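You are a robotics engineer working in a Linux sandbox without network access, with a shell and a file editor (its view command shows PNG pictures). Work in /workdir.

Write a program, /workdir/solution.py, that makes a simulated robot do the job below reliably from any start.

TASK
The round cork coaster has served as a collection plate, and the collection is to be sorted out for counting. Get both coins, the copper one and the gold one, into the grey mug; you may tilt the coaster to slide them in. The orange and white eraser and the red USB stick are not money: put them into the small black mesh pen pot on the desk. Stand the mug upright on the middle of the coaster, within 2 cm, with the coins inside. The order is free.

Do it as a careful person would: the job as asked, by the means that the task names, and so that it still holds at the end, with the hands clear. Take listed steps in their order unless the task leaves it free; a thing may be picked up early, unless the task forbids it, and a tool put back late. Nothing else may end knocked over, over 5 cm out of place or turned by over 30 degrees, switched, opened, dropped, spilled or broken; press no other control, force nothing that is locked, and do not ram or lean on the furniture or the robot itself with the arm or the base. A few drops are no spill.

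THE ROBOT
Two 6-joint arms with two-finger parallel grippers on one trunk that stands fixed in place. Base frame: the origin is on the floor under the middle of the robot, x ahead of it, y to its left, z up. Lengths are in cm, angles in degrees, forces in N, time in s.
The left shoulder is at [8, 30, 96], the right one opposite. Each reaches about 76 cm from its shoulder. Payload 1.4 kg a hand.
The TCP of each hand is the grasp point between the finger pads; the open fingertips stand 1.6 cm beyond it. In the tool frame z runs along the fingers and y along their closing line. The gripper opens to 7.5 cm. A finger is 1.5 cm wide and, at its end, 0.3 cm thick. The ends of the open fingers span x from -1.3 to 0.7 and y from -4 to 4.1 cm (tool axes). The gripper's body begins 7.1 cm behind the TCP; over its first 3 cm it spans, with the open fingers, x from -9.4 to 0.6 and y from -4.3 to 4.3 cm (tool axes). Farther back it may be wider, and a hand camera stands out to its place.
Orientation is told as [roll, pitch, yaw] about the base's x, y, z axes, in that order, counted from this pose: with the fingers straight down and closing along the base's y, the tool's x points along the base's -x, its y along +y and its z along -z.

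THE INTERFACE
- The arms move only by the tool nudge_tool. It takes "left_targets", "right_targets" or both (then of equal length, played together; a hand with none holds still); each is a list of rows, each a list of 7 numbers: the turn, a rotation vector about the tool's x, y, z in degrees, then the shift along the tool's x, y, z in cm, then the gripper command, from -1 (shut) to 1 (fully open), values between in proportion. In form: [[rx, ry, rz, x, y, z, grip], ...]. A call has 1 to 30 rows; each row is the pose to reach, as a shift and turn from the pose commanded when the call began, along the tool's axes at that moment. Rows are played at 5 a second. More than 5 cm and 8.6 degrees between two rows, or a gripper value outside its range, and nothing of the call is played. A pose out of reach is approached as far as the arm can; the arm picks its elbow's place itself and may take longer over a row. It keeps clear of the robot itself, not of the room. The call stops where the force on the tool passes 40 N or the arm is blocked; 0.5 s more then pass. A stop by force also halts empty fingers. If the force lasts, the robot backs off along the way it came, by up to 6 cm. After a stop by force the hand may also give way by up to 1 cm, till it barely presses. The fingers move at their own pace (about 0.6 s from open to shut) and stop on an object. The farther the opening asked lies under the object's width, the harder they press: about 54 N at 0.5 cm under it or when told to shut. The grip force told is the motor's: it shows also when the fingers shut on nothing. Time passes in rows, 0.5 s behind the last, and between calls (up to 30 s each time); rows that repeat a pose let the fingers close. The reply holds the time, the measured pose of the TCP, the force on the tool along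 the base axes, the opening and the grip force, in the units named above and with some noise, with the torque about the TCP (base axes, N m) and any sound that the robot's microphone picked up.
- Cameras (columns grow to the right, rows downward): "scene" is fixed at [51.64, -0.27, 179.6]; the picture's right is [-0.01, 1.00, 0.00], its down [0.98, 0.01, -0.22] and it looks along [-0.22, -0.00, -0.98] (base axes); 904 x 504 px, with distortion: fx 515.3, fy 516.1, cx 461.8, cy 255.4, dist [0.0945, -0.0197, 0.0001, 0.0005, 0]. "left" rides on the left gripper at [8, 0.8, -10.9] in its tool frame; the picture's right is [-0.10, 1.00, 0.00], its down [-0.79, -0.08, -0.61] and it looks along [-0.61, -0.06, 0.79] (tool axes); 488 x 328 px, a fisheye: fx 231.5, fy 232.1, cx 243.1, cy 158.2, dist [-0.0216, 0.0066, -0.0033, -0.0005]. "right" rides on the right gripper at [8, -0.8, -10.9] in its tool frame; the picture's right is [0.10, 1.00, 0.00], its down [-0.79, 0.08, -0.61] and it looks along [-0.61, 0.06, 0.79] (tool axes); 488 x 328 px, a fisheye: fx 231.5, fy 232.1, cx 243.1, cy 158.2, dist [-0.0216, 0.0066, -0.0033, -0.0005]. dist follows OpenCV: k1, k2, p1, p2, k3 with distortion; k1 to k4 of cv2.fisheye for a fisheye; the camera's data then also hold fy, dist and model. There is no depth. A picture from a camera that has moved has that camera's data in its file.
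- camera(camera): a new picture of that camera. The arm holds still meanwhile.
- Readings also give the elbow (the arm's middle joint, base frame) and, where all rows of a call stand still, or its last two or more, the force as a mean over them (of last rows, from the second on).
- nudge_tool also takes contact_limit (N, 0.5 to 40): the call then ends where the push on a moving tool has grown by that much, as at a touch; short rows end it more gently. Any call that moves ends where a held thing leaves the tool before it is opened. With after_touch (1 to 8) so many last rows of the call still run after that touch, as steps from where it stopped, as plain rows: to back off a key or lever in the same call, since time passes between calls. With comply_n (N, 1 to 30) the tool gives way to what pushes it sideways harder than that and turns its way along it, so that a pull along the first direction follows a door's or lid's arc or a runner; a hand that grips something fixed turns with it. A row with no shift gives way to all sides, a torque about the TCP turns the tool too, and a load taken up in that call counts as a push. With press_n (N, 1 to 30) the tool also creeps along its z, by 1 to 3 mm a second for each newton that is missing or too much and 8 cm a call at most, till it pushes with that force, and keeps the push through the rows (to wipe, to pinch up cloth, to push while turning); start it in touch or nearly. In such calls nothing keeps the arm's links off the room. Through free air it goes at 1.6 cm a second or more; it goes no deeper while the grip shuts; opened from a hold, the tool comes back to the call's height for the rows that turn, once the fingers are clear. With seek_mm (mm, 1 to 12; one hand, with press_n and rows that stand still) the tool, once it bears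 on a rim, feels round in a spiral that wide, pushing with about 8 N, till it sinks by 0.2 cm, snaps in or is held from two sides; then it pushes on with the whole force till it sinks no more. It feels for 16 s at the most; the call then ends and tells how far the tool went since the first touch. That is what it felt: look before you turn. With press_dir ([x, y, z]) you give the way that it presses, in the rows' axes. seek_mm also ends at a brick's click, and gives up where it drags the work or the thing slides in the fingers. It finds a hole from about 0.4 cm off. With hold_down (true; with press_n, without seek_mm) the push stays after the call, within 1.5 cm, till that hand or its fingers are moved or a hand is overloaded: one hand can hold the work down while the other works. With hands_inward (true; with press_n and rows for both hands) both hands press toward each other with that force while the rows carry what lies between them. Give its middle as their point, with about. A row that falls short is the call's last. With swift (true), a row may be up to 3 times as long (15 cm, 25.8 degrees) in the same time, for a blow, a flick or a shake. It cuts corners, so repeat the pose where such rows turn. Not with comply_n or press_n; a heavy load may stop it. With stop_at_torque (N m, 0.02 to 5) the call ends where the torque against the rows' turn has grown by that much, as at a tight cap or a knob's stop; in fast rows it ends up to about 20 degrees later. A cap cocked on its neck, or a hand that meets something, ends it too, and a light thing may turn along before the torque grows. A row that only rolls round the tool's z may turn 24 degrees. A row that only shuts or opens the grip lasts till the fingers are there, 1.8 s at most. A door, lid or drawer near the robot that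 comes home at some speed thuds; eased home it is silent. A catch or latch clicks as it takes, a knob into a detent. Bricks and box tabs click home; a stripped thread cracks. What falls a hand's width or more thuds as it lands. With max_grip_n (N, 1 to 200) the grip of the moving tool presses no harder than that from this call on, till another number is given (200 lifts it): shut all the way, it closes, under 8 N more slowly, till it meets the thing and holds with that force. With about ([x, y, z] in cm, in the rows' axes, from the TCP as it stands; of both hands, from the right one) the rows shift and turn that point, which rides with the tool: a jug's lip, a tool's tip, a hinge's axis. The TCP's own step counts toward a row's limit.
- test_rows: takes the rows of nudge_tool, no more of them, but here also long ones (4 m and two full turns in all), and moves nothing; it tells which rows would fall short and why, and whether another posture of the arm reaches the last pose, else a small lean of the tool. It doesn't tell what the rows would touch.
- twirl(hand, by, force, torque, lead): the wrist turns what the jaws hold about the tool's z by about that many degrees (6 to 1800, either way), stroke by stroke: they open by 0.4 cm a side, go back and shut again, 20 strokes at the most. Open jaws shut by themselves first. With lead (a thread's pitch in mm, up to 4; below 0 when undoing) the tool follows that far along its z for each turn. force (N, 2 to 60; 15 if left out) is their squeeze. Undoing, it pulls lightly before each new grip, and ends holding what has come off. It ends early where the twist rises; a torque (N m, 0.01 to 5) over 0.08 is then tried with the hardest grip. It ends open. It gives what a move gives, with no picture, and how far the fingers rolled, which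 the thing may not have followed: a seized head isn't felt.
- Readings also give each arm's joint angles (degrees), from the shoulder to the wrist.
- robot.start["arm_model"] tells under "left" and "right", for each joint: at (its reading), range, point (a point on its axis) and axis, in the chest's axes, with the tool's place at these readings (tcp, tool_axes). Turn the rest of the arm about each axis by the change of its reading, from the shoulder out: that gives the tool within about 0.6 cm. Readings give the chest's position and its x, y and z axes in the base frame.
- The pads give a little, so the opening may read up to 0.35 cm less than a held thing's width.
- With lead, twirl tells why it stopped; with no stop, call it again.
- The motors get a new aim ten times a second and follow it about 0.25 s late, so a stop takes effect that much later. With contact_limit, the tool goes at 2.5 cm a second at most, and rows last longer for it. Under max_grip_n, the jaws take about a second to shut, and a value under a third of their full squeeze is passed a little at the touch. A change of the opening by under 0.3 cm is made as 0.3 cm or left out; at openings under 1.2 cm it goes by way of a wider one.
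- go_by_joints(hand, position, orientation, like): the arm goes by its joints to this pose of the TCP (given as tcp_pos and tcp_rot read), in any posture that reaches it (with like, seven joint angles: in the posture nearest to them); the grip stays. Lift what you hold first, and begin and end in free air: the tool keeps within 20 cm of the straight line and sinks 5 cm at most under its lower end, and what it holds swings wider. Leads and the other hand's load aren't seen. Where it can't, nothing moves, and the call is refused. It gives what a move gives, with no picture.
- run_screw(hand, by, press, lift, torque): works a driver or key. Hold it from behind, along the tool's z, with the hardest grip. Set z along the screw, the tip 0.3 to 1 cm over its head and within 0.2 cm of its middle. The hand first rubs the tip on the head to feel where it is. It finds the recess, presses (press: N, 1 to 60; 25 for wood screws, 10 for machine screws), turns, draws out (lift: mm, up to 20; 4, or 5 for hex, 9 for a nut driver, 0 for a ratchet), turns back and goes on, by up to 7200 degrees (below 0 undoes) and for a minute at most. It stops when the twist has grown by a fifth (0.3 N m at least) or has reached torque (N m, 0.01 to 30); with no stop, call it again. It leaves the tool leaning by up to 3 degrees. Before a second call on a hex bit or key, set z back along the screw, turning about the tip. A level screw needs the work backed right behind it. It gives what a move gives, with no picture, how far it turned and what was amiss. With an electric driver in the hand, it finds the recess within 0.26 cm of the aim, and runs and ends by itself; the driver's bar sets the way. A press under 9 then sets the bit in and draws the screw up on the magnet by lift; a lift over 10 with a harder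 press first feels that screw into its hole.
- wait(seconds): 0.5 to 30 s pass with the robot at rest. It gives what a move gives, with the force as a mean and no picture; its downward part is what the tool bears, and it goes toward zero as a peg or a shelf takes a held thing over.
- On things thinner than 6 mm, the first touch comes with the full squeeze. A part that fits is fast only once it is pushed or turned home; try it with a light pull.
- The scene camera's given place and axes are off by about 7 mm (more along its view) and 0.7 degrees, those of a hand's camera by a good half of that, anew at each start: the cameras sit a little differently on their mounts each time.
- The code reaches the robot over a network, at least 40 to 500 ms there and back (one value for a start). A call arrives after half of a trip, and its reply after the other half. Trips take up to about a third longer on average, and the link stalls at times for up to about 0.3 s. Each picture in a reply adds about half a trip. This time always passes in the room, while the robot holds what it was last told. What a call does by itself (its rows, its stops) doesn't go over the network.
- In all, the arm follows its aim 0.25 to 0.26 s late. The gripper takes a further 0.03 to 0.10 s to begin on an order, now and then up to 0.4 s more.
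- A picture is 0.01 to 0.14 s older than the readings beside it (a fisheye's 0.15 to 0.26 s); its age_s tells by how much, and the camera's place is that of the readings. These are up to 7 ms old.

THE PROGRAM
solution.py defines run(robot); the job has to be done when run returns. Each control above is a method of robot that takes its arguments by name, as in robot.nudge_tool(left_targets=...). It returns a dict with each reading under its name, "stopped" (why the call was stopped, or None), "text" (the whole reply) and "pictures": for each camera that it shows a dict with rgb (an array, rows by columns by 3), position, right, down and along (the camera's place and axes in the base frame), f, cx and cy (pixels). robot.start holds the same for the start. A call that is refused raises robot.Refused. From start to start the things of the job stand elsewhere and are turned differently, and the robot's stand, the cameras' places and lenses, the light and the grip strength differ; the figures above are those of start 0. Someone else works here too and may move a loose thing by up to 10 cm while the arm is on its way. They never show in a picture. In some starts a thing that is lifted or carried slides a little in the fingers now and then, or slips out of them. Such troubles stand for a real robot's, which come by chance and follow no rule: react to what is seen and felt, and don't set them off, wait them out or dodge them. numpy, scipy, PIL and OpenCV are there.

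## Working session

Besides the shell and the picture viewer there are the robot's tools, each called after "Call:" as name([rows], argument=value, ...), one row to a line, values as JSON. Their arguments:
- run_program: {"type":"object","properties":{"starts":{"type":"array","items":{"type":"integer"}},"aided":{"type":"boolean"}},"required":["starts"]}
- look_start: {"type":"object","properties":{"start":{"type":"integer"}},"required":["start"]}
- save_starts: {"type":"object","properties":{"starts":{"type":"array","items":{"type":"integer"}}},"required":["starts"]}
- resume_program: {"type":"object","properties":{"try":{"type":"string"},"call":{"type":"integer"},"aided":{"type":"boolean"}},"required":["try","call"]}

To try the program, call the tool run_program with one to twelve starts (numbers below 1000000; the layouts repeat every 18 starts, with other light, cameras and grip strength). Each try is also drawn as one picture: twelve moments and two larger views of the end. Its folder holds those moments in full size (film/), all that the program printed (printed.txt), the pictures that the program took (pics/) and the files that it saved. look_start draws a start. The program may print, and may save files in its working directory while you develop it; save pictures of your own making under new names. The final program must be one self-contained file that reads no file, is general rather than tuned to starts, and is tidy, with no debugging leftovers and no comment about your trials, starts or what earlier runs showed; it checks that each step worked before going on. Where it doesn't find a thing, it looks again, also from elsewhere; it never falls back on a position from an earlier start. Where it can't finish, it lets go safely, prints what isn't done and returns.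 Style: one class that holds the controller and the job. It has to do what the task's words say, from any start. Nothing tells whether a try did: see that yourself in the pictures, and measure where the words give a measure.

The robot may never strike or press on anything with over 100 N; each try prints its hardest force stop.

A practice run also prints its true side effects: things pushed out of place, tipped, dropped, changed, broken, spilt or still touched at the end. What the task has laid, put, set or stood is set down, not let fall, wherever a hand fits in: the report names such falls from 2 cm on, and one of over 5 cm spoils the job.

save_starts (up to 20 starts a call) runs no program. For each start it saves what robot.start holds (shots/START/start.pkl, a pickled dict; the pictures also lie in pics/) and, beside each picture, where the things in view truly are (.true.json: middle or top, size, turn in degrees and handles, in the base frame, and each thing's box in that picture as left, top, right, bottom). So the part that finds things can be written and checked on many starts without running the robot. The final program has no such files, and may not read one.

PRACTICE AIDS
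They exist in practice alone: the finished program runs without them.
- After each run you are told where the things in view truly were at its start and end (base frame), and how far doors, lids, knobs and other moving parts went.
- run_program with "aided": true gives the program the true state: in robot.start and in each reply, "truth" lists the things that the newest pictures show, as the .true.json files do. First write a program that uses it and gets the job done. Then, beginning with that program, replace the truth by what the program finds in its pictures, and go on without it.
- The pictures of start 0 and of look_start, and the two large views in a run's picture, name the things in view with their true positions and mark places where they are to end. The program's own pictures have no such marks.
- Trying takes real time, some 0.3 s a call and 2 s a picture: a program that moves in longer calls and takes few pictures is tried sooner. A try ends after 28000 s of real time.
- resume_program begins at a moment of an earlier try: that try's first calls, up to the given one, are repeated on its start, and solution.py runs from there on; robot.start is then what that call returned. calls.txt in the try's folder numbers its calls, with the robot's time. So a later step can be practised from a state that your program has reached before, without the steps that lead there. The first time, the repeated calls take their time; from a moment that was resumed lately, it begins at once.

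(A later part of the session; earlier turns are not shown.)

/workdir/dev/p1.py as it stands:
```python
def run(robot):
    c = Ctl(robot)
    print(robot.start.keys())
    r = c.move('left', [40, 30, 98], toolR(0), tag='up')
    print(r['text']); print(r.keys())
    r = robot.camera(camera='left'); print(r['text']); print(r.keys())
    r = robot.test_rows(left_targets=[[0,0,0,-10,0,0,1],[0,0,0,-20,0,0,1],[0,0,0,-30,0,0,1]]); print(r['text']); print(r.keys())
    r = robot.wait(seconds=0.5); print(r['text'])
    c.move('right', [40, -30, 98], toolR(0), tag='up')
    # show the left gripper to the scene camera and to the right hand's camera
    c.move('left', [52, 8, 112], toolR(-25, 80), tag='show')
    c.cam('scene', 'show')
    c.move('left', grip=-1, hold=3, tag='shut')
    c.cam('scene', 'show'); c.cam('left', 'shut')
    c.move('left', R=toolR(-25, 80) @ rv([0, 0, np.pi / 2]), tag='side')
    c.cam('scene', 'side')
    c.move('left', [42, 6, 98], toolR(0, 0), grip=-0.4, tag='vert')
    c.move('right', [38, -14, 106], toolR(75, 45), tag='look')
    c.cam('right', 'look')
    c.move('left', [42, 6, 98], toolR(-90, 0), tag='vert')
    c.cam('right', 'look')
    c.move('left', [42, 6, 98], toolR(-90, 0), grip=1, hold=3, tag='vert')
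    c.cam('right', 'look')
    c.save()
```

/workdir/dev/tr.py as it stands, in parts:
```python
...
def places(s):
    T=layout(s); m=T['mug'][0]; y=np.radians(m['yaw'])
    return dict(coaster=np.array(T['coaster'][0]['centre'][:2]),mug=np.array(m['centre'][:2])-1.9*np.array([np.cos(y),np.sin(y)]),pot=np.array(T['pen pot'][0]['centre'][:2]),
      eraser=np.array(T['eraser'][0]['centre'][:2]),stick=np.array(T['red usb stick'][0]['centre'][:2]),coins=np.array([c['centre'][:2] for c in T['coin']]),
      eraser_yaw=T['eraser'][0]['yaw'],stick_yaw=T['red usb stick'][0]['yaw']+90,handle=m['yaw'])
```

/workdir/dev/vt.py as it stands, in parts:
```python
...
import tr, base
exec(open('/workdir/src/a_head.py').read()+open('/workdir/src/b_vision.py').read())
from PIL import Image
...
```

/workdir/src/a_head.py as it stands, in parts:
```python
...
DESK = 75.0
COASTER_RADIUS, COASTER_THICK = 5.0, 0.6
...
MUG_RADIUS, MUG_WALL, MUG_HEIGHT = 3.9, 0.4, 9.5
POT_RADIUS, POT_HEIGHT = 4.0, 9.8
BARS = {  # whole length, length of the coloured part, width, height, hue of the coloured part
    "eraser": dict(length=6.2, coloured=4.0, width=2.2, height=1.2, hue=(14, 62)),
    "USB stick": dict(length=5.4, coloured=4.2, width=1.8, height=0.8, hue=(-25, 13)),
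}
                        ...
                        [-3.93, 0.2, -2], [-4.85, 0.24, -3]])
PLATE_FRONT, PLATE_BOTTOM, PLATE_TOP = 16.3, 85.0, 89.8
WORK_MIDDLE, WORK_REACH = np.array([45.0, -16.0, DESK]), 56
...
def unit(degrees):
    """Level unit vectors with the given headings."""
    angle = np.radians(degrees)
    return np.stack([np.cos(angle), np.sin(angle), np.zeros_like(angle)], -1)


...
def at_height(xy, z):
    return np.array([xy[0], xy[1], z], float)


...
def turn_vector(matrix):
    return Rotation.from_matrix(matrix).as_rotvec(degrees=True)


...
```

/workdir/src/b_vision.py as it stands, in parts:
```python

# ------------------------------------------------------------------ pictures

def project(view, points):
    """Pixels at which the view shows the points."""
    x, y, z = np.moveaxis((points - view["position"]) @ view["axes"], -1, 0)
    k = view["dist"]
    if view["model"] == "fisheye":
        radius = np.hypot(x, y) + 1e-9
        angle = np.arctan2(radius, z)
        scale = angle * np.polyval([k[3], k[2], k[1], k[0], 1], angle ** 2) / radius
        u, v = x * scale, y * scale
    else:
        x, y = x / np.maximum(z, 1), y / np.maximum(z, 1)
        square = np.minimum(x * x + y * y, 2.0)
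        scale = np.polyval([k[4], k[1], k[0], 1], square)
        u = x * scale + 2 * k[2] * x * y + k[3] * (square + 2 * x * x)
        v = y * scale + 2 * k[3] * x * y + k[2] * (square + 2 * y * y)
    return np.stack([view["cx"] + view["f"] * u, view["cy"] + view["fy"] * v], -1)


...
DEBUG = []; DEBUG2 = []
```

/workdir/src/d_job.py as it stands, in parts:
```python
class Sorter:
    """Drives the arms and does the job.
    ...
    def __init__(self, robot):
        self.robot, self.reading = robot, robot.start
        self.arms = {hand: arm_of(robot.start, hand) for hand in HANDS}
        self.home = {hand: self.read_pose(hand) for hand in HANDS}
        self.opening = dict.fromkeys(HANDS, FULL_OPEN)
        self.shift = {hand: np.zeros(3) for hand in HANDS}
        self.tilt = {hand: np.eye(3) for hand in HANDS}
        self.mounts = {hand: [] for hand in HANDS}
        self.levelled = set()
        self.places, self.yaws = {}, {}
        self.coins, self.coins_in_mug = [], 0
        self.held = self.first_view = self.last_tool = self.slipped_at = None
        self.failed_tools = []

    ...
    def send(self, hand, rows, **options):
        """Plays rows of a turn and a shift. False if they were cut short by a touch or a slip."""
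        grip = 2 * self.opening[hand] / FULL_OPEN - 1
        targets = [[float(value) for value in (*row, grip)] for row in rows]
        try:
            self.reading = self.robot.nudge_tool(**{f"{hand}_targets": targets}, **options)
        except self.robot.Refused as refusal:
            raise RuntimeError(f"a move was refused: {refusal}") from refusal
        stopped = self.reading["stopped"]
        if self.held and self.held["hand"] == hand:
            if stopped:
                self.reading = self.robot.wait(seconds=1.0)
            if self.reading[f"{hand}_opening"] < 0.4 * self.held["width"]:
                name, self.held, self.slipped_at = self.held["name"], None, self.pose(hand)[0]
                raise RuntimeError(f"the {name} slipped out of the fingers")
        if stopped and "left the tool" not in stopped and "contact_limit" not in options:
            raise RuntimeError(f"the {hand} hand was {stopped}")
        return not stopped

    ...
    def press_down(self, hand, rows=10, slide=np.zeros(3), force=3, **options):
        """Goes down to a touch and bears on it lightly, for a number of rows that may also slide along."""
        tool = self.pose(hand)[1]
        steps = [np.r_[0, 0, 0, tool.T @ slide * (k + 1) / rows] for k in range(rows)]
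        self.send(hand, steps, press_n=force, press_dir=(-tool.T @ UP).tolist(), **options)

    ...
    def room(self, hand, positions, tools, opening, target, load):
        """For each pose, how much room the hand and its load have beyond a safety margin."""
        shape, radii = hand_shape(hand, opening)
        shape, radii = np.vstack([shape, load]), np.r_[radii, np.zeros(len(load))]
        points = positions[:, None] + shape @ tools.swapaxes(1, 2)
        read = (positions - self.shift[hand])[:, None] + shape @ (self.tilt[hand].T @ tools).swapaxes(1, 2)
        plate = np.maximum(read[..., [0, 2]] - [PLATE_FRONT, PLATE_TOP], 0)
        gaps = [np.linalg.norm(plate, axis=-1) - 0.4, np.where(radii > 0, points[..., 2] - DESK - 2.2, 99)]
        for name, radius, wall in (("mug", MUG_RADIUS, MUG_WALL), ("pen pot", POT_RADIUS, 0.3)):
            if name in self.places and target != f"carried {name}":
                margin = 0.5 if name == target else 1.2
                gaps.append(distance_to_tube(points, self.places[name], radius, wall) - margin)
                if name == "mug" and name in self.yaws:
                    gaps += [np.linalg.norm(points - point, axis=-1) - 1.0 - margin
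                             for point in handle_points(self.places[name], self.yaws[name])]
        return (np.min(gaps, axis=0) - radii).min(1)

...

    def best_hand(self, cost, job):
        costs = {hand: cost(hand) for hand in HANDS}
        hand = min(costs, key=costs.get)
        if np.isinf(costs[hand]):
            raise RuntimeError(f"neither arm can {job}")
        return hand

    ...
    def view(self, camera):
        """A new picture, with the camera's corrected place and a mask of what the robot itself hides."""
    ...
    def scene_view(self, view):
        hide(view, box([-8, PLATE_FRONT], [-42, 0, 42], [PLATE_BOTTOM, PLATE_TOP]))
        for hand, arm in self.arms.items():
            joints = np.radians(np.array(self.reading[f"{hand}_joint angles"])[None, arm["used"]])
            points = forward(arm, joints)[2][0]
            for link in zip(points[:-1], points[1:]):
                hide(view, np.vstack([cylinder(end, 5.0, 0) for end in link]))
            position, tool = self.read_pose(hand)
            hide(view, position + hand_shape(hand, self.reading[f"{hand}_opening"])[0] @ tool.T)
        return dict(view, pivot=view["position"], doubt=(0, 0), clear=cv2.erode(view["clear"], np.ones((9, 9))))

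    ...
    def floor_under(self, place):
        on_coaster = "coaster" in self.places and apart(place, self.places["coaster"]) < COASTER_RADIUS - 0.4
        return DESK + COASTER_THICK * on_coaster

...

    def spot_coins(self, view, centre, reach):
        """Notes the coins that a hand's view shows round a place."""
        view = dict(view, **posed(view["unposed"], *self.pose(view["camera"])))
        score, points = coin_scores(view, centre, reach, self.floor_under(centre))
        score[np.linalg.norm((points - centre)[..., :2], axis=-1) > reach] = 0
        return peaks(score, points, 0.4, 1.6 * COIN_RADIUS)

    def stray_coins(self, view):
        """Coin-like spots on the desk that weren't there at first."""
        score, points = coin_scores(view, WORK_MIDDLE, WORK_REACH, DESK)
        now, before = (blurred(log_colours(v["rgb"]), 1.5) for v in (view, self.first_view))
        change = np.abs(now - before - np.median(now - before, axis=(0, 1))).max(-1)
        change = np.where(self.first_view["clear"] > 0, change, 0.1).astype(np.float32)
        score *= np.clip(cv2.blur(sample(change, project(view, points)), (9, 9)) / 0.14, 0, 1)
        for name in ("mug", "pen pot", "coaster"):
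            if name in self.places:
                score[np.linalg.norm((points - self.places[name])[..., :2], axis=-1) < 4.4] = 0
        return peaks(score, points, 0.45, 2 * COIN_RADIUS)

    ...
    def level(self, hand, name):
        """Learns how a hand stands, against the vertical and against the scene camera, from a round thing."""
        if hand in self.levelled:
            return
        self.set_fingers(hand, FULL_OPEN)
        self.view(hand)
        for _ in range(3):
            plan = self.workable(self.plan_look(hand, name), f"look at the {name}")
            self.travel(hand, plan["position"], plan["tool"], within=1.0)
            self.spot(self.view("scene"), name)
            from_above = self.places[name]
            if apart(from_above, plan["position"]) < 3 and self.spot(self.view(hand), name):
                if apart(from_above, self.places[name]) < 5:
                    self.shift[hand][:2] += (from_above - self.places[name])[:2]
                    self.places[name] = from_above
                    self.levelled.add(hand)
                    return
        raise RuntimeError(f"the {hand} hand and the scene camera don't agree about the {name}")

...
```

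```bash
cd /workdir && cat > dev/tail.py <<'E'


# ================= DEV TAIL =================
import time as _time, pickle as _pickle, traceback as _tb, types as _types
_LOG = [None]; _DEPTH = [0]; _SPY = [None]
def _log(*a):
    print(f"[{_SPY[0].n:3d} {_SPY[0].clock:5.0f}]", ' ' * _DEPTH[0], *a, file=_LOG[0], flush=True)
def _euler(t):
    e = Rotation.from_matrix(t @ np.diag([-1., 1, -1])).as_euler('xyz', degrees=True)
    return f"y{e[2]:.0f}/l{-e[1]:.0f}/r{e[0]:.0f}"
def _s(x):
    if isinstance(x, np.ndarray):
        if x.shape == (3, 3): return _euler(x)
        return str(np.round(x, 1).tolist()).replace(' ', '') if x.size <= 3 else f'<{x.shape}>'
    if isinstance(x, dict):
        if 'rgb' in x: return f"<{x.get('camera')}>"
        return '{' + ' '.join(f"{k}={_s(v)}" for k, v in x.items() if k in ('hand', 'cost', 'position', 'tool', 'swing', 'width')) + '}'
    if isinstance(x, (list, tuple)): return '(' + ','.join(_s(v) for v in x[:5]) + ')'
    if isinstance(x, (float, np.floating)): return f"{x:.2f}"
    if callable(x): return 'f'
    return str(x)
class _Spy:
    def __init__(s, robot):
        s.r, s.start, s.n, s.clock, s.rec = robot, robot.start, 0, 0, []
        s.Refused = robot.Refused
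    def __getattr__(s, k):
        def call(**kw):
            r = getattr(s.r, k)(**kw)
            s.n += 1; s.clock = r.get('clock', s.clock) or s.clock
            s.rec.append((k, kw, dict(r, pictures={c: {a: b for a, b in p.items() if a != 'rgb'} for c, p in (r.get('pictures') or {}).items()})))
            if k == 'nudge_tool':
                h = 'left' if 'left_targets' in kw else 'right'; rows = kw[h + '_targets']
                o = {a: (np.round(b, 1).tolist() if a == 'press_dir' else b) for a, b in kw.items() if 'targets' not in a and a != 'press_dir'}
                _log(f". {h[0]} {len(rows)}r {o or ''} -> {_s(np.array(r[h+'_tcp_pos']))} {_s(np.array(r[h+'_tcp_rot']))} w={r[h+'_opening']} F={_s(np.array(r[h+'_wrist_force']))}",
                     r['stopped'] and 'STOP ' + r['stopped'][:110] or '', r.get('heard') and 'HEARD ' + str(r['heard']) or '')
            return r
        return call
def _trace(name):
    f = getattr(Sorter, name)
    leaf = name in ('spot', 'spot_coins', 'stray_coins', 'workable', 'best_hand', 'view')
    def g(self, *a, **k):
        head = name + ' ' + ' '.join([_s(v) for v in a] + [f"{x}={_s(v)}" for x, v in k.items()])
        if not leaf: _log(head)
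        _DEPTH[0] += 1
        try:
            r = f(self, *a, **k)
        except RuntimeError as e:
            if not hasattr(e, 'seen'): e.seen = 1; _log('!!!', e)
            raise
        finally:
            _DEPTH[0] -= 1
        extra = ''
        if name == 'spot' and r:
            extra = f"{_s(self.places[a[1]])} {_s(self.yaws.get(a[1], ''))}"
        if name == 'level':
            _log('  levelled', _s(self.shift[a[0]]), _s(turn_vector(self.tilt[a[0]])), [(_s(m[0]), _s(m[1])) for m in self.mounts[a[0]]])
        if name != 'view' and (leaf or DEBUG):
            _log((head if leaf else '') + ' =>', '' if name == 'workable' else _s(r), extra, str(DEBUG)[:200].replace("'", '') if DEBUG else '')
        DEBUG.clear(); DEBUG2.clear()
        return r
    setattr(Sorter, name, g)
for _n in [n for n, v in vars(Sorter).items() if isinstance(v, _types.FunctionType) and n in (
        'spot spot_coins stray_coins workable best_hand travel lower press_down grasp release park survey level home_in straddle '
        'drop_into move_coin coin_near coin_on_coaster pull_coaster pinch place_mug carry set_down stow take_bar check_load in_pot '
        'put_back prepare finish count_coins relay push_clear sweep coins_in check_mug check_all').split()]:
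    _trace(_n)
def run(robot, logname='log.txt'):
    _LOG[0] = open(logname, 'w'); spy = _SPY[0] = _Spy(robot); t0 = _time.process_time()
    S = _SPY[0].S = Sorter(spy)
    try:
        (globals().get('DEV_MAIN') or Sorter.run)(S)
    except Exception:
        _log(_tb.format_exc()); print(_tb.format_exc()[-700:])
        if logname != 'log.txt': raise
    finally:
        print(f"calls {spy.n}, clock {spy.clock:.0f}, cpu {_time.process_time() - t0:.0f}")
        if logname == 'log.txt':
            _pickle.dump((dict(robot.start, pictures={}), spy.rec), open('rec.pkl', 'wb'))
E
cat > dev/truth.py <<'E'

# aided: the scene camera's findings are replaced by the true places
_spot = Sorter.spot
def _true_spot(self, view, name, reach=None):
    if view['camera'] != 'scene': return _spot(self, view, name, reach)
    key = {'USB stick': 'red usb stick'}.get(name, name)
    for t in _SPY[0].rec[-1][2]['truth']:
        if t['name'] == key:
            c = np.array(t.get('centre') or t['top'], float)
            if name == 'mug': self.places[name], self.yaws[name] = at_height(c - 1.9 * unit(float(t['yaw'])), self.floor_under(c) + MUG_HEIGHT), t['yaw']
            elif name in BARS: self.places[name], self.yaws[name] = c, t['yaw'] + 90 * (name != 'eraser')
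            else: self.places[name] = at_height(c, DESK + (COASTER_THICK if name == 'coaster' else POT_HEIGHT))
            return True
    return False
Sorter.spot = _true_spot
E
cat > build.sh <<'E'
#!/bin/bash
# usage: build.sh [extra dev files]
cd /workdir; cat src/a_head.py src/b_vision.py src/c_arm.py src/d_job.py dev/tail.py "$@" > solution.py; python3 -m py_compile solution.py && rm -rf __pycache__
E
chmod +x build.sh
python3 - <<'E'
import re
p='/workdir/src/d_job.py'; s=open(p).read()
s=s.replace("""        plate = np.maximum(read[..., [0, 2]] - [PLATE_FRONT, PLATE_TOP], 0)
""","""        plate = np.maximum(np.abs(read) - [PLATE_FRONT, PLATE_SIDE, PLATE_TOP], 0)
""")
s=s.replace("[-42, 0, 42]","[-PLATE_SIDE, 0, PLATE_SIDE]")
open(p,'w').write(s)
p='/workdir/src/a_head.py'; s=open(p).read()
s=s.replace("PLATE_FRONT, PLATE_BOTTOM, PLATE_TOP = 16.3, 85.0, 89.8","PLATE_FRONT, PLATE_SIDE, PLATE_BOTTOM, PLATE_TOP = 16.3, 41.0, 85.0, 89.8")
open(p,'w').write(s)
E
python3 dev/pl.py; ./build.sh dev/truth.py
```

```text
0 l coins 0.1(y-8 l-0) 0.1(y-30 l-0) in -0.9(y45 l15) 83.6 mug 1.1(y-4 l15 s-25) 1.1(y58 l22 s0) era 2.7(y-24 l40 END) 0.1(y8 l20) USB 0.2(y37 l12) pot -1.1(y0 l20) 84.0
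1 l coins 0.2(y90 l-0) 0.1(y52 l-0) in -0.9(y45 l15) 83.6 mug 1.1(y-20 l15 s-25) 1.1(y58 l22 s0) era 1.3(y73 l24 r-12) 0.5(y21 l32) USB 0.2(y35 l12) pot -1.1(y0 l20) 84.0
2 l coins 0.0(y15 l-0) 0.2(y68 l-0) in -0.9(y30 l15) 83.6 mug 0.8(y26 l22 s0) - era 0.5(y20 l36) 0.3(y-39 l28) USB 0.0(y-16 l12) pot -1.1(y-15 l20) 84.0
3 r coins 0.2(y-8 l-0) 0.7(y8 l-0) in -0.9(y-45 l15) 83.6 mug 0.9(y-5 l15 s0) 1.0(y-49 l15 s0) era 1.0(y71 l36 r-6) 0.1(y11 l12) USB 0.2(y47 l12) pot -1.1(y0 l25) 84.1
4 l coins 0.0(y38 l-0) 0.0(y38 l-0) in -0.9(y30 l15) 83.6 mug 0.8(y26 l15 s0) 0.9(y-4 l22 s0) era 0.5(y5 l32) 0.9(y-54 l36 r6) USB 0.3(y29 l16) pot -1.1(y-15 l20) 84.0
5 l coins 0.0(y38 l-0) 0.2(y105 l-0) in -0.9(y45 l15) 83.6 mug 0.9(y11 l15 s0) 1.0(y26 l22 s0) era 0.1(y26 l24) 0.1(y-38 l24) USB 0.2(y37 l12) pot -1.1(y-15 l25) 84.1
6 l coins 0.2(y-45 l-0) 0.1(y-15 l-0) in -0.9(y45 l15) 83.6 mug 1.2(y-5 l15 s-25) 1.1(y58 l22 s0) era 1.8(y7 l36 END) 0.3(y36 l20) USB 0.2(y37 l12) pot -1.1(y-15 l20) 84.0
7 l coins 0.3(y-45 l-0) 0.5(y15 l-0) in -0.9(y45 l15) 83.6 mug 0.9(y-5 l22 s0) 1.0(y11 l15 s0) era - 0.1(y-21 l20) USB 0.2(y47 l12) pot -1.1(y0 l20) 84.0
8 r coins 0.1(y-22 l-0) 0.6(y-8 l-0) in -0.9(y-30 l15) 83.6 mug 0.8(y43 l22 s0) 0.8(y-34 l22 s0) era 3.1(y-10 l40 r6 END) 0.3(y23 l28) USB 0.2(y43 l12) pot -1.1(y0 l25) 84.1
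9 r coins 1.3(y15 l-0) 0.1(y-8 l-0) in -0.9(y0 l15) 83.6 mug - 1.0(y78 l22 s0) era - 0.7(y-46 l8 r-6) USB 0.5(y63 l32) pot -1.1(y45 l20) 84.0
10 l coins 0.1(y0 l-0) 0.0(y30 l-0) in -0.9(y45 l15) 83.6 mug 0.9(y11 l15 s0) 1.0(y26 l22 s0) era 0.7(y-13 l36) 1.3(y-71 l32 r12) USB 0.6(y37 l16 r-6) pot -1.1(y-15 l20) 84.0
11 l coins 0.2(y75 l-0) 0.2(y-45 l-0) in -0.9(y30 l15) 83.6 mug 1.3(y-21 l15 s-25) 1.3(y26 l22 s25) era 0.1(y10 l16) 0.4(y-56 l20 r6) USB 0.2(y31 l12) pot -1.1(y-15 l20) 84.0
12 r coins 0.6(y68 l-0) 0.4(y-82 l-0) in -0.9(y-15 l15) 83.6 mug 0.8(y26 l23 s0) 0.8(y-34 l22 s0) era 0.8(y-45 l32 r6) 0.6(y71 l4 r-6) USB 0.2(y31 l12) pot -1.1(y-15 l25) 84.1
13 r coins 0.2(y-105 l-0) 0.9(y-8 l-0) in -0.9(y-45 l15) 83.6 mug 0.9(y10 l15 s0) 1.1(y58 l22 s0) era 0.3(y-38 l20) 1.1(y70 l16 r-6) USB 0.2(y37 l12) pot -1.0(y0 l25) 84.1
14 r coins 1.2(y15 l-0) - in -0.9(y-45 l15) 83.6 mug 1.1(y-5 l15 s-25) 1.2(y-34 l15 s0) era 0.2(y-25 l20) 1.4(y-82 l24 r12) USB 0.2(y43 l12) pot -1.1(y0 l25) 84.1
15 l coins 0.1(y15 l-0) 0.1(y22 l-0) in -0.9(y45 l15) 83.6 mug 0.9(y10 l15 s0) 1.0(y11 l15 s0) era 0.7(y-51 l28 r6) 0.5(y64 l8 r-6) USB 0.2(y41 l12) pot -1.1(y0 l20) 84.0
16 l coins 0.2(y105 l-0) 0.1(y-8 l-0) in -0.9(y45 l15) 83.6 mug 0.9(y-5 l15 s0) 1.1(y58 l22 s0) era 0.5(y-15 l32) 0.5(y-78 l24 r6) USB 0.2(y41 l12) pot -1.1(y-15 l20) 84.0
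17 l coins 0.0(y22 l-0) 0.0(y30 l-0) in -0.9(y45 l15) 83.6 mug 0.8(y42 l15 s0) 0.9(y10 l22 s0) era 1.7(y-11 l40 r6) 1.0(y-61 l36 r6) USB 0.2(y43 l12) pot -1.1(y-15 l25) 84.1
1.1942613124847412
```

View /workdir/shots/9/pics/000_scene.png

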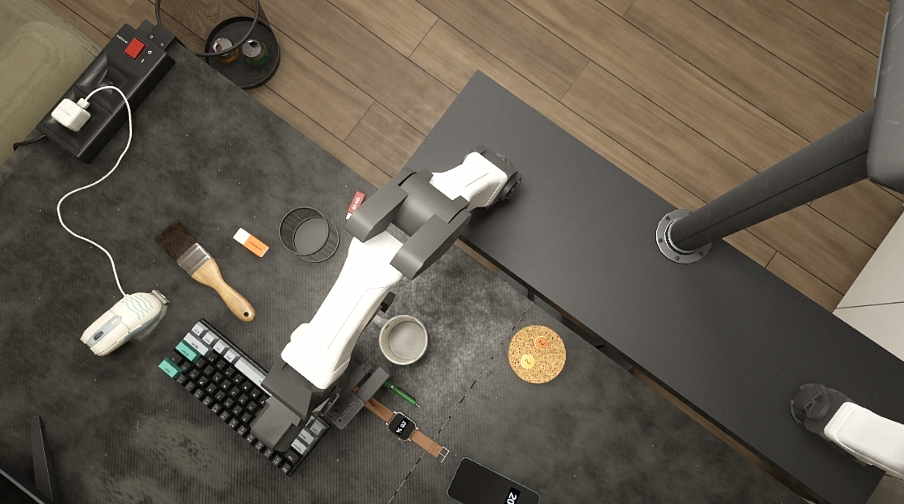

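Call:
run_program(starts=[0], aided=true)

```text
start 0: the program ran to its end; ended at 592 s after 386 calls; force stops 0; side effects: none; picture: runs/010_start0/film.png
truly, at the start (base frame, cm): coin middle [26.4, 18.8, 75.7], turned 102.0 degrees; mug middle [39.4, -7.4, 79.7], turned -45.0 degrees; coin middle [25.5, 22.7, 75.7], turned 102.0 degrees; eraser middle [58.2, -8.7, 75.6], turned -150.0 degrees; pen pot middle [58.1, -23.3, 79.9], turned -119.0 degrees; red usb stick middle [45.9, -15.6, 75.4], turned 143.0 degrees; coaster top [25.5, 20.6, 75.6], turned 102.0 degrees; buckle watch strap middle [39.2, 27.7, 75.2], turned to 0.9 degrees (shut -20.0, open 75.0); smart watch middle [43.1, 24.0, 75.5], turned 47.0 degrees; blue phone middle [29.5, 37.3, 75.4], turned 56.0 degrees; long watch strap middle [47.9, 19.6, 75.2], turned to 0.8 degrees (shut -20.0, open 75.0); pen middle [44.8, 16.5, 75.5], turned -43.0 degrees; phone charging disc middle [56.0, 42.6, 88.1], turned to -0.0 degrees (shut 0.0, open 73.0); coaster middle [25.5, 20.6, 75.3], turned 102.0 degrees; control key middle [57.0, 22.0, 77.6], slid to -0.0 (shut 0.0, open 0.4); shift key middle [59.1, 22.6, 77.6], slid to -0.0 (shut 0.0, open 0.4)
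truly, at the end (base frame, cm): coin middle [25.8, 21.0, 76.4], turned 72.0 degrees; mug middle [25.8, 18.8, 80.3], turned -72.0 degrees; coin middle [25.0, 20.6, 76.6], turned 76.0 degrees; eraser middle [58.2, -8.7, 75.6], turned -150.0 degrees; pen pot middle [58.1, -23.3, 79.9], turned -119.0 degrees; red usb stick middle [59.2, -23.7, 75.8], turned 92.0 degrees; coaster top [25.5, 20.4, 75.6], turned 101.0 degrees; buckle watch strap middle [39.2, 27.7, 75.2], turned to 0.9 degrees (shut -20.0, open 75.0); smart watch middle [43.1, 24.0, 75.5], turned 47.0 degrees; blue phone middle [29.5, 37.3, 75.4], turned 56.0 degrees; long watch strap middle [47.9, 19.6, 75.2], turned to 0.8 degrees (shut -20.0, open 75.0); pen middle [44.8, 16.5, 75.5], turned -43.0 degrees; phone charging disc middle [56.0, 42.6, 88.1], turned to -0.0 degrees (shut 0.0, open 73.0); coaster middle [25.5, 20.4, 75.3], turned 101.0 degrees; control key middle [57.0, 22.0, 77.6], slid to -0.0 (shut 0.0, open 0.4); shift key middle [59.1, 22.6, 77.6], slid to -0.0 (shut 0.0, open 0.4)
truly, parts that move: buckle watch strap turns from -20 (shut) to 75 (open) degrees: 0.9 at the start, 0.9 to 0.9 on the way, 0.9 at the end; long watch strap turns from -20 (shut) to 75 (open) degrees: 0.8 at the start, 0.8 to 0.8 on the way, 0.8 at the end; phone charging disc turns from 0 (shut) to 73 (open) degrees: -0 at the start, -0 to -0 on the way, -0 at the end; control key slides from 0 (shut) to 4 (open) mm: -0 at the start, -0 to -0 on the way, -0 at the end; shift key slides from 0 (shut) to 4 (open) mm: -0 at the start, -0 to -0 on the way, -0 at the end; system key slides from 0 (shut) to 4 (open) mm: -0 at the start, -0 to -0 on the way, -0 at the end; earbud case lid turns from 0 (shut) to 105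 (open) degrees: -0 at the start, -0 to -0 on the way, -0 at the end; alt key slides from 0 (shut) to 4 (open) mm: -0 at the start, -0 to -0 on the way, -0 at the end
Setback: the right hand stays 2.3 cm and 3 degrees off its aim.
Setback: the right hand doesn't see the coaster.
Setback: the right hand doesn't see the coaster.
Setback: the right hand doesn't see the eraser.
Setback: the right hand doesn't see the eraser.
Setback: the right hand doesn't see the eraser.
Setback: the right hand doesn't see the eraser.
Setback: the right hand doesn't see the eraser.
Setback: the right hand doesn't see the eraser.
Setback: the right hand doesn't see the eraser.
Setback: the hand met the rim of the pen pot.
Setback: the hand met the rim of the pen pot.
Not done: the eraser isn't in the pen pot.
calls 386, clock 592, cpu 19
```

```bash
cd /workdir && head -150 runs/010_start0/log.txt | cut -c1-190
```

```text
[  0     0]  put_back 
[  0     0]  prepare 
[  0     0]   survey coaster mug pen pot
[  0     0]    park left
[  0     0]    park right
[  1     0]   best_hand f reach the pen pot => right  
[  1     0]   level right mug
[  2     1]    . r 2r  -> [39.8,-30.2,88.5] [-0.3,-0.3,0.0] w=7.5 F=[0.2,0.0,0.7]  
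[  4     2]    workable {position=[38.1,-6.1,90.0] hand=right cost=0.34 tool=y17/l10/r0} look at the mug =>   
[  4     2]    travel right [38.1,-6.1,90.0] y17/l10/r0 within=1.00
[  5     5]     . r 10r  -> [38.1,-6.5,90.1] [0.2,-9.7,16.8] w=7.5 F=[-3.7,-3.1,-1.6]  
[  8     7]    spot <right> mug None => True [37.9,-5.9,84.4] 320.00 [(mug, 0.83), (share, 0.9, [-1.7, 0.0, -0.4])]
[  8     7]     levelled [0.2,-0.2,-0.4] [-1.7,0.0,0.0] [('[-0.7,-0.2,0.0]', '0.61'), ('[-0.7,-0.3,0.0]', '0.65')]
[  8     7]  put_back 
[  8     7]  move_coin 
[  8     7]   survey coaster mug
[  8     7]    park left
[  8     7]    park right
[  8     7]     travel right [40.0,-30.4,88.1] y0/l0/r-2 within=1.00
[  9    10]      . r 13r  -> [39.9,-29.9,88.2] [-0.8,-1.0,-0.3] w=7.5 F=[2.4,0.2,0.8]  
[ 10    10]   stray_coins <scene> => ([23.8,-38.3,75.1],[46.0,-29.3,75.1])  [(peak, 0.63, [23.8, -38.3]), (peak, 0.51, [46.0, -29.3])]
[ 10    10]   best_hand f take the coins to the mug => right  
[ 10    10]   level right coaster
[ 10    10]     levelled [0.2,-0.2,-0.4] [-1.7,0.0,0.0] [('[-0.7,-0.2,0.0]', '0.61'), ('[-0.7,-0.3,0.0]', '0.65')]
[ 10    10]   coin_near right [23.8,-38.3,75.1]
[ 10    10]    workable {position=[23.8,-38.3,76.6] hand=right cost=0.15 tool=y50/l-0/r0} reach the stray coin =>   
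[ 10    10]    travel right [23.8,-38.3,90.0] y50/l-0/r0 within=0.60
[ 11    15]     . r 17r  -> [23.6,-38.1,89.7] [1.7,-1.2,50.1] w=3.7 F=[3.1,0.5,0.9]  
[ 12    16]     . r 1r  -> [23.4,-38.1,90.2] [1.4,-1.3,50.2] w=3.7 F=[3.3,-0.4,-0.4]  
[ 14    17]    spot_coins <right> [23.8,-38.3,75.1] 3.50 => ()  
[ 14    17]   coin_on_coaster right
[ 14    17]    home_in right f f look at the coaster
[ 14    17]     workable {position=[25.5,20.6,90.0] hand=right cost=0.63 tool=y49/l25/r0} look at the coaster =>   
[ 14    17]     travel right [25.5,20.6,90.0] y49/l25/r0 within=0.60
[ 15    23]      . r 26r  -> [36.8,4.5,94.0] [-6.1,-19.2,51.1] w=3.7 F=[-4.5,-6.6,-2.1]  
[ 16    26]      . r 9r  -> [25.6,21.2,91.3] [1.3,-26.4,48.4] w=3.7 F=[-4.1,-12.2,-2.6]  
[ 17    26]      . r 1r  -> [25.3,20.5,88.8] [0.5,-24.5,48.6] w=3.7 F=[3.2,8.5,-0.6]  
[ 18    27]      . r 1r  -> [25.4,20.8,90.7] [1.4,-26.8,48.0] w=3.7 F=[1.8,4.3,-1.1]  
[ 20    28]     spot <right> coaster None => True [25.0,21.0,75.6]  [(coaster, 0.97), (share, 0.63, [-0.1, -0.0, -0.1])]
[ 20    28]     workable {position=[25.0,21.0,90.0] hand=right cost=0.64 tool=y50/l25/r-0} look at the coaster =>   
[ 20    28]    spot_coins <right> [25.0,21.0,75.6] 5.00 => ([26.0,19.2,75.7],[25.0,23.1,75.7])  [(peak, 0.72, [26.0, 19.2]), (peak, 0.7, [25.0, 23.1])]
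[ 20    28]   pinch right [26.0,19.2,75.7]
[ 20    28]    home_in right f f pinch the coin above=3
[ 20    28]     workable {position=[26.0,19.1,77.3] hand=right cost=2.70 tool=y60/l16/r0} pinch the coin =>   
[ 20    28]     travel right [26.0,19.1,80.3] y60/l16/r0
[ 21    31]      . r 6r  -> [25.7,20.0,82.2] [0.9,-19.4,60.1] w=3.7 F=[-2.0,-3.0,1.2]  
[ 22    32]      . r 1r  -> [25.8,19.6,80.9] [1.2,-18.0,59.7] w=3.7 F=[-3.7,-2.4,0.9]  
[ 23    32]      . r 1r  -> [25.9,19.4,80.7] [1.1,-17.6,60.1] w=3.7 F=[2.5,7.6,0.8]  
[ 25    34]     spot <right> coaster 6 => True [25.4,20.7,75.6]  [(coaster, 0.95), (share, 0.82, [-1.1, -0.5, 0.3])]
[ 25    34]     spot_coins <right> [26.0,19.2,75.7] 1.90 => ([26.4,19.1,75.7])  [(peak, 0.72, [26.4, 19.1])]
[ 25    34]     workable {position=[26.3,19.0,77.3] hand=right cost=2.67 tool=y60/l16/r0} pinch the coin =>   
[ 25    34]    straddle right {position=[26.3,19.0,77.3] hand=right cost=2.67 tool=y60/l16/r0} f slack=(0.25,0.45)
[ 26    35]     . r 1r  -> [26.2,19.1,79.0] [1.7,-17.9,59.5] w=3.7 F=[-3.7,-9.8,1.5]  
[ 26    35]     press_down right
[ 27    38]      . r 10r {'press_n': 3} -> [26.3,19.3,77.5] [1.7,-18.1,59.5] w=3.7 F=[-0.2,-2.0,3.8]  
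[ 29    39]     spot_coins <right> [26.4,19.1,75.7] 1.90 => ([26.3,19.2,75.7])  [(peak, 0.49, [26.3, 19.2])]
[ 29    39]    grasp right coin (1.80,2.70) 200 <(72, 3)> pressing=True
[ 29    39]     press_down right rows=6 max_grip_n=200
[ 30    42]      . r 6r {'press_n': 3, 'max_grip_n': 200} -> [26.3,19.6,77.5] [2.1,-18.8,59.5] w=2.28 F=[-0.3,-0.6,6.0]  
[ 31    43]     . r 2r {'max_grip_n': 200} -> [26.3,19.6,77.5] [2.1,-18.8,59.5] w=2.28 F=[-0.4,-0.8,5.7]  
[ 32    44]    . r 3r  -> [26.2,19.2,77.7] [1.9,-17.6,59.5] w=2.28 F=[0.4,0.3,-2.0]  
[ 33    45]    . r 3r  -> [26.2,19.2,80.3] [1.9,-17.6,59.5] w=2.28 F=[4.7,13.5,-1.5]  
[ 33    45]   drop_into right mug 0.70
[ 33    45]    home_in right f f reach into the mug
[ 33    45]     workable {position=[38.2,-5.9,83.4] hand=right cost=-0.85 tool=y67/l20/r0} reach into the mug =>   
[ 33    45]     travel right [38.2,-5.9,90.0] y67/l20/r0 within=0.60
[ 34    50]      . r 18r  -> [38.2,-6.2,89.0] [2.0,-22.8,65.8] w=2.28 F=[2.0,2.5,0.2]  
[ 35    50]      . r 1r  -> [38.0,-6.1,89.8] [2.2,-22.3,66.1] w=2.28 F=[0.5,-0.1,-2.6]  
[ 37    52]     spot <right> mug None => True [38.2,-6.1,84.4] 320.00 [(mug, 0.78), (share, 0.74, [-0.2, 0.8, -0.3])]
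[ 37    52]     workable {position=[38.3,-6.0,83.2] hand=right cost=-0.87 tool=y67/l20/r0} reach into the mug =>   
[ 38    53]    . r 1r  -> [38.5,-5.3,89.1] [0.5,-24.3,67.0] w=2.26 F=[-0.5,-0.6,1.1]  
[ 39    54]    . r 1r  -> [38.1,-5.8,88.3] [0.9,-23.4,66.0] w=2.28 F=[2.9,2.6,0.8]  
[ 40    54]    . r 1r  -> [38.1,-5.7,88.2] [0.9,-23.3,66.1] w=2.28 F=[0.6,0.3,1.4]  
[ 40    54]    lower right [38.3,-6.0,83.2] y67/l20/r0
[ 41    57]     . r 5r {'contact_limit': 8} -> [38.1,-5.6,83.6] [1.3,-22.9,66.0] w=2.28 F=[-0.7,-0.8,2.6]  
[ 41    57]    release right 0.70
[ 42    58]     . r 2r  -> [38.1,-5.6,83.5] [1.3,-22.8,66.0] w=2.98 F=[-0.7,-0.6,1.3]  
[ 43    59]    . r 4r  -> [37.7,-5.9,86.4] [2.1,-21.5,65.7] w=2.98 F=[-0.4,-0.3,-2.3]  
[ 44    60]    . r 2r  -> [38.0,-5.7,87.5] [1.5,-22.5,65.9] w=2.98 F=[0.4,1.1,-2.1]  
[ 44    60]  put_back 
[ 44    60]  move_coin 
[ 44    60]   survey coaster mug
[ 44    60]    park left
[ 44    60]    park right
[ 44    60]     travel right [40.0,-30.4,88.0] y0/l0/r-4 within=1.00
[ 45    65]      . r 20r  -> [40.2,-30.0,88.0] [0.5,-2.0,0.8] w=2.98 F=[0.2,-0.3,2.3]  
[ 46    65]   stray_coins <scene> => ([23.8,-38.7,75.1])  [(peak, 0.51, [23.8, -38.7])]
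[ 46    65]   best_hand f take the coins to the mug => right  
[ 46    65]   level right coaster
[ 46    65]     levelled [0.2,-0.2,-0.5] [-3.2,0.3,0.0] [('[-0.7,-0.2,0.0]', '0.61'), ('[-0.7,-0.3,0.0]', '0.65')]
[ 46    65]   coin_near right [23.8,-38.7,75.1]
[ 46    65]    workable {position=[23.8,-38.7,76.6] hand=right cost=0.12 tool=y41/l-0/r0} reach the stray coin =>   
[ 46    65]    travel right [23.8,-38.7,90.0] y41/l-0/r0 within=0.60
[ 47    70]     . r 15r  -> [23.3,-38.5,89.7] [2.7,-1.2,40.6] w=3.68 F=[5.8,-0.2,0.2]  
[ 48    70]     . r 1r  -> [23.4,-38.5,90.2] [2.7,-2.1,41.0] w=3.68 F=[0.2,0.3,-1.5]  
[ 50    72]    spot_coins <right> [23.8,-38.7,75.1] 3.50 => ()  
[ 50    72]   coin_on_coaster right
[ 50    72]    home_in right f f look at the coaster
[ 50    72]     workable {position=[25.6,20.6,90.0] hand=right cost=0.65 tool=y49/l25/r-0} look at the coaster =>   
[ 50    72]     travel right [25.6,20.6,90.0] y49/l25/r-0 within=0.60
[ 51    78]      . r 26r  -> [37.1,5.0,95.3] [-5.3,-21.3,48.8] w=3.68 F=[-4.7,-6.7,-3.6]  
[ 52    80]      . r 9r  -> [25.6,21.1,91.4] [2.2,-27.4,48.0] w=3.68 F=[-1.8,-6.8,-0.8]  
[ 53    81]      . r 1r  -> [25.4,20.6,89.4] [1.5,-26.2,48.0] w=3.68 F=[4.5,12.1,0.6]  
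[ 54    82]      . r 1r  -> [25.4,20.8,90.4] [2.1,-27.9,47.8] w=3.68 F=[4.0,12.7,1.7]  
[ 56    83]     spot <right> coaster None => True [25.0,20.6,75.6]  [(coaster, 0.96), (share, 0.63, [0.2, 0.0, 0.0])]
[ 56    83]     workable {position=[25.0,20.6,90.0] hand=right cost=0.63 tool=y49/l25/r0} look at the coaster =>   
[ 56    83]    spot_coins <right> [25.0,20.6,75.6] 5.00 => ([25.0,22.7,75.7])  [(peak, 0.71, [25.0, 22.7])]
[ 56    83]   pinch right [25.0,22.7,75.7]
[ 56    83]    home_in right f f pinch the coin above=3
[ 56    83]     workable {position=[25.0,22.6,77.3] hand=right cost=3.10 tool=y70/l16/r0} pinch the coin =>   
[ 56    83]     travel right [25.0,22.6,80.3] y70/l16/r0
[ 57    86]      . r 11r  -> [25.1,23.6,83.3] [0.8,-22.1,69.5] w=3.68 F=[-0.2,0.2,1.3]  
[ 58    87]      . r 2r  -> [25.0,23.4,83.0] [0.8,-21.7,69.5] w=3.68 F=[0.9,2.8,0.0]  
[ 59    88]      . r 2r  -> [25.0,23.4,83.0] [0.8,-21.7,69.5] w=3.68 F=[1.4,2.8,-0.4]  
[ 60    89]      . r 2r  -> [25.0,23.4,83.0] [0.8,-21.7,69.5] w=3.68 F=[2.1,3.1,-0.4]  
[ 61    90]      . r 2r  -> [25.0,23.4,83.0] [0.8,-21.7,69.5] w=3.68 F=[1.3,2.9,1.3]  
[ 61    90]      !!! the right hand stays 2.3 cm and 3 degrees off its aim
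[ 61    90]  put_back 
[ 61    90]  move_coin 
[ 61    90]   survey coaster mug
[ 61    90]    park left
[ 61    90]    park right
[ 61    90]     travel right [40.0,-30.4,88.0] y0/l0/r-3 within=1.00
[ 62    95]      . r 26r  -> [45.2,-14.2,87.9] [0.1,-8.2,22.1] w=3.68 F=[5.8,2.7,-0.7]  
[ 63    98]      . r 12r  -> [40.0,-30.5,88.5] [-0.2,-1.5,0.2] w=3.68 F=[-0.1,0.6,1.7]  
[ 64    98]   stray_coins <scene> => ()  
[ 64    98]   best_hand f take the coins to the mug => left  
[ 64    98]   level left coaster
[ 65   100]    . l 2r  -> [39.7,29.8,88.6] [-0.1,-0.1,-0.6] w=7.5 F=[0.1,0.2,-0.1]  
[ 67   101]    workable {position=[25.6,20.6,90.0] hand=left cost=0.07 tool=y-6/l-0/r0} look at the coaster =>   
[ 67   101]    travel left [25.6,20.6,90.0] y-6/l-0/r0 within=1.00
[ 68   104]     . l 9r  -> [25.6,20.5,89.9] [-0.2,0.1,-5.7] w=7.5 F=[4.6,-1.3,1.2]  
[ 71   106]    spot <left> coaster None => True [25.5,20.3,75.6]  [(coaster, 0.95), (share, 1.0, [0.7, -0.0, 0.1])]
[ 71   106]     levelled [0.1,0.3,0.1] [0.7,-0.0,0.0] [('[-0.1,-0.3,-0.1]', '0.59'), ('[-0.1,-0.3,-0.1]', '0.75')]
[ 71   106]   coin_on_coaster left
[ 71   106]    home_in left f f look at the coaster
[ 71   106]     workable {position=[25.6,20.6,90.0] hand=left cost=0.05 tool=y-6/l-0/r0} look at the coaster =>   
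[ 71   106]     travel left [25.6,20.6,90.0] y-6/l-0/r0 within=0.60
[ 73   107]     spot <left> coaster None => True [25.6,20.6,75.6]  [(coaster, 0.96), (share, 1.0, [0.0, 0.0, 0.0])]
[ 73   107]     workable {position=[25.6,20.6,90.0] hand=left cost=0.05 tool=y-6/l-0/r0} look at the coaster =>   
[ 73   107]    spot_coins <left> [25.6,20.6,75.6] 5.00 => ([25.8,22.6,75.7])  [(peak, 0.43, [25.8, 22.6])]
[ 73   107]   pinch left [25.8,22.6,75.7]
[ 73   107]    home_in left f f pinch the coin above=3
[ 73   107]     workable {position=[25.8,22.6,77.2] hand=left cost=0.12 tool=y-43/l-0/r0} pinch the coin =>   
[ 73   107]     travel left [25.8,22.6,80.2] y-43/l-0/r0
[ 74   111]      . l 13r  -> [26.1,22.3,80.5] [0.0,-1.0,-42.7] w=3.7 F=[0.4,-0.1,2.5]  
[ 75   112]      . l 1r  -> [25.6,22.3,80.0] [-0.4,-0.6,-43.0] w=3.7 F=[0.5,2.1,1.8]  
[ 77   113]     spot <left> coaster 6 => True [25.5,20.7,75.6]  [(coaster, 0.94), (share, 0.77, [-0.0, -0.4, 0.0])]
[ 77   113]     spot_coins <left> [25.8,22.6,75.7] 1.90 => ([25.6,22.8,75.7])  [(peak, 0.54, [25.6, 22.8])]
[ 77   113]     workable {position=[25.6,22.8,77.2] hand=left cost=0.02 tool=y-50/l-0/r0} pinch the coin =>   
```

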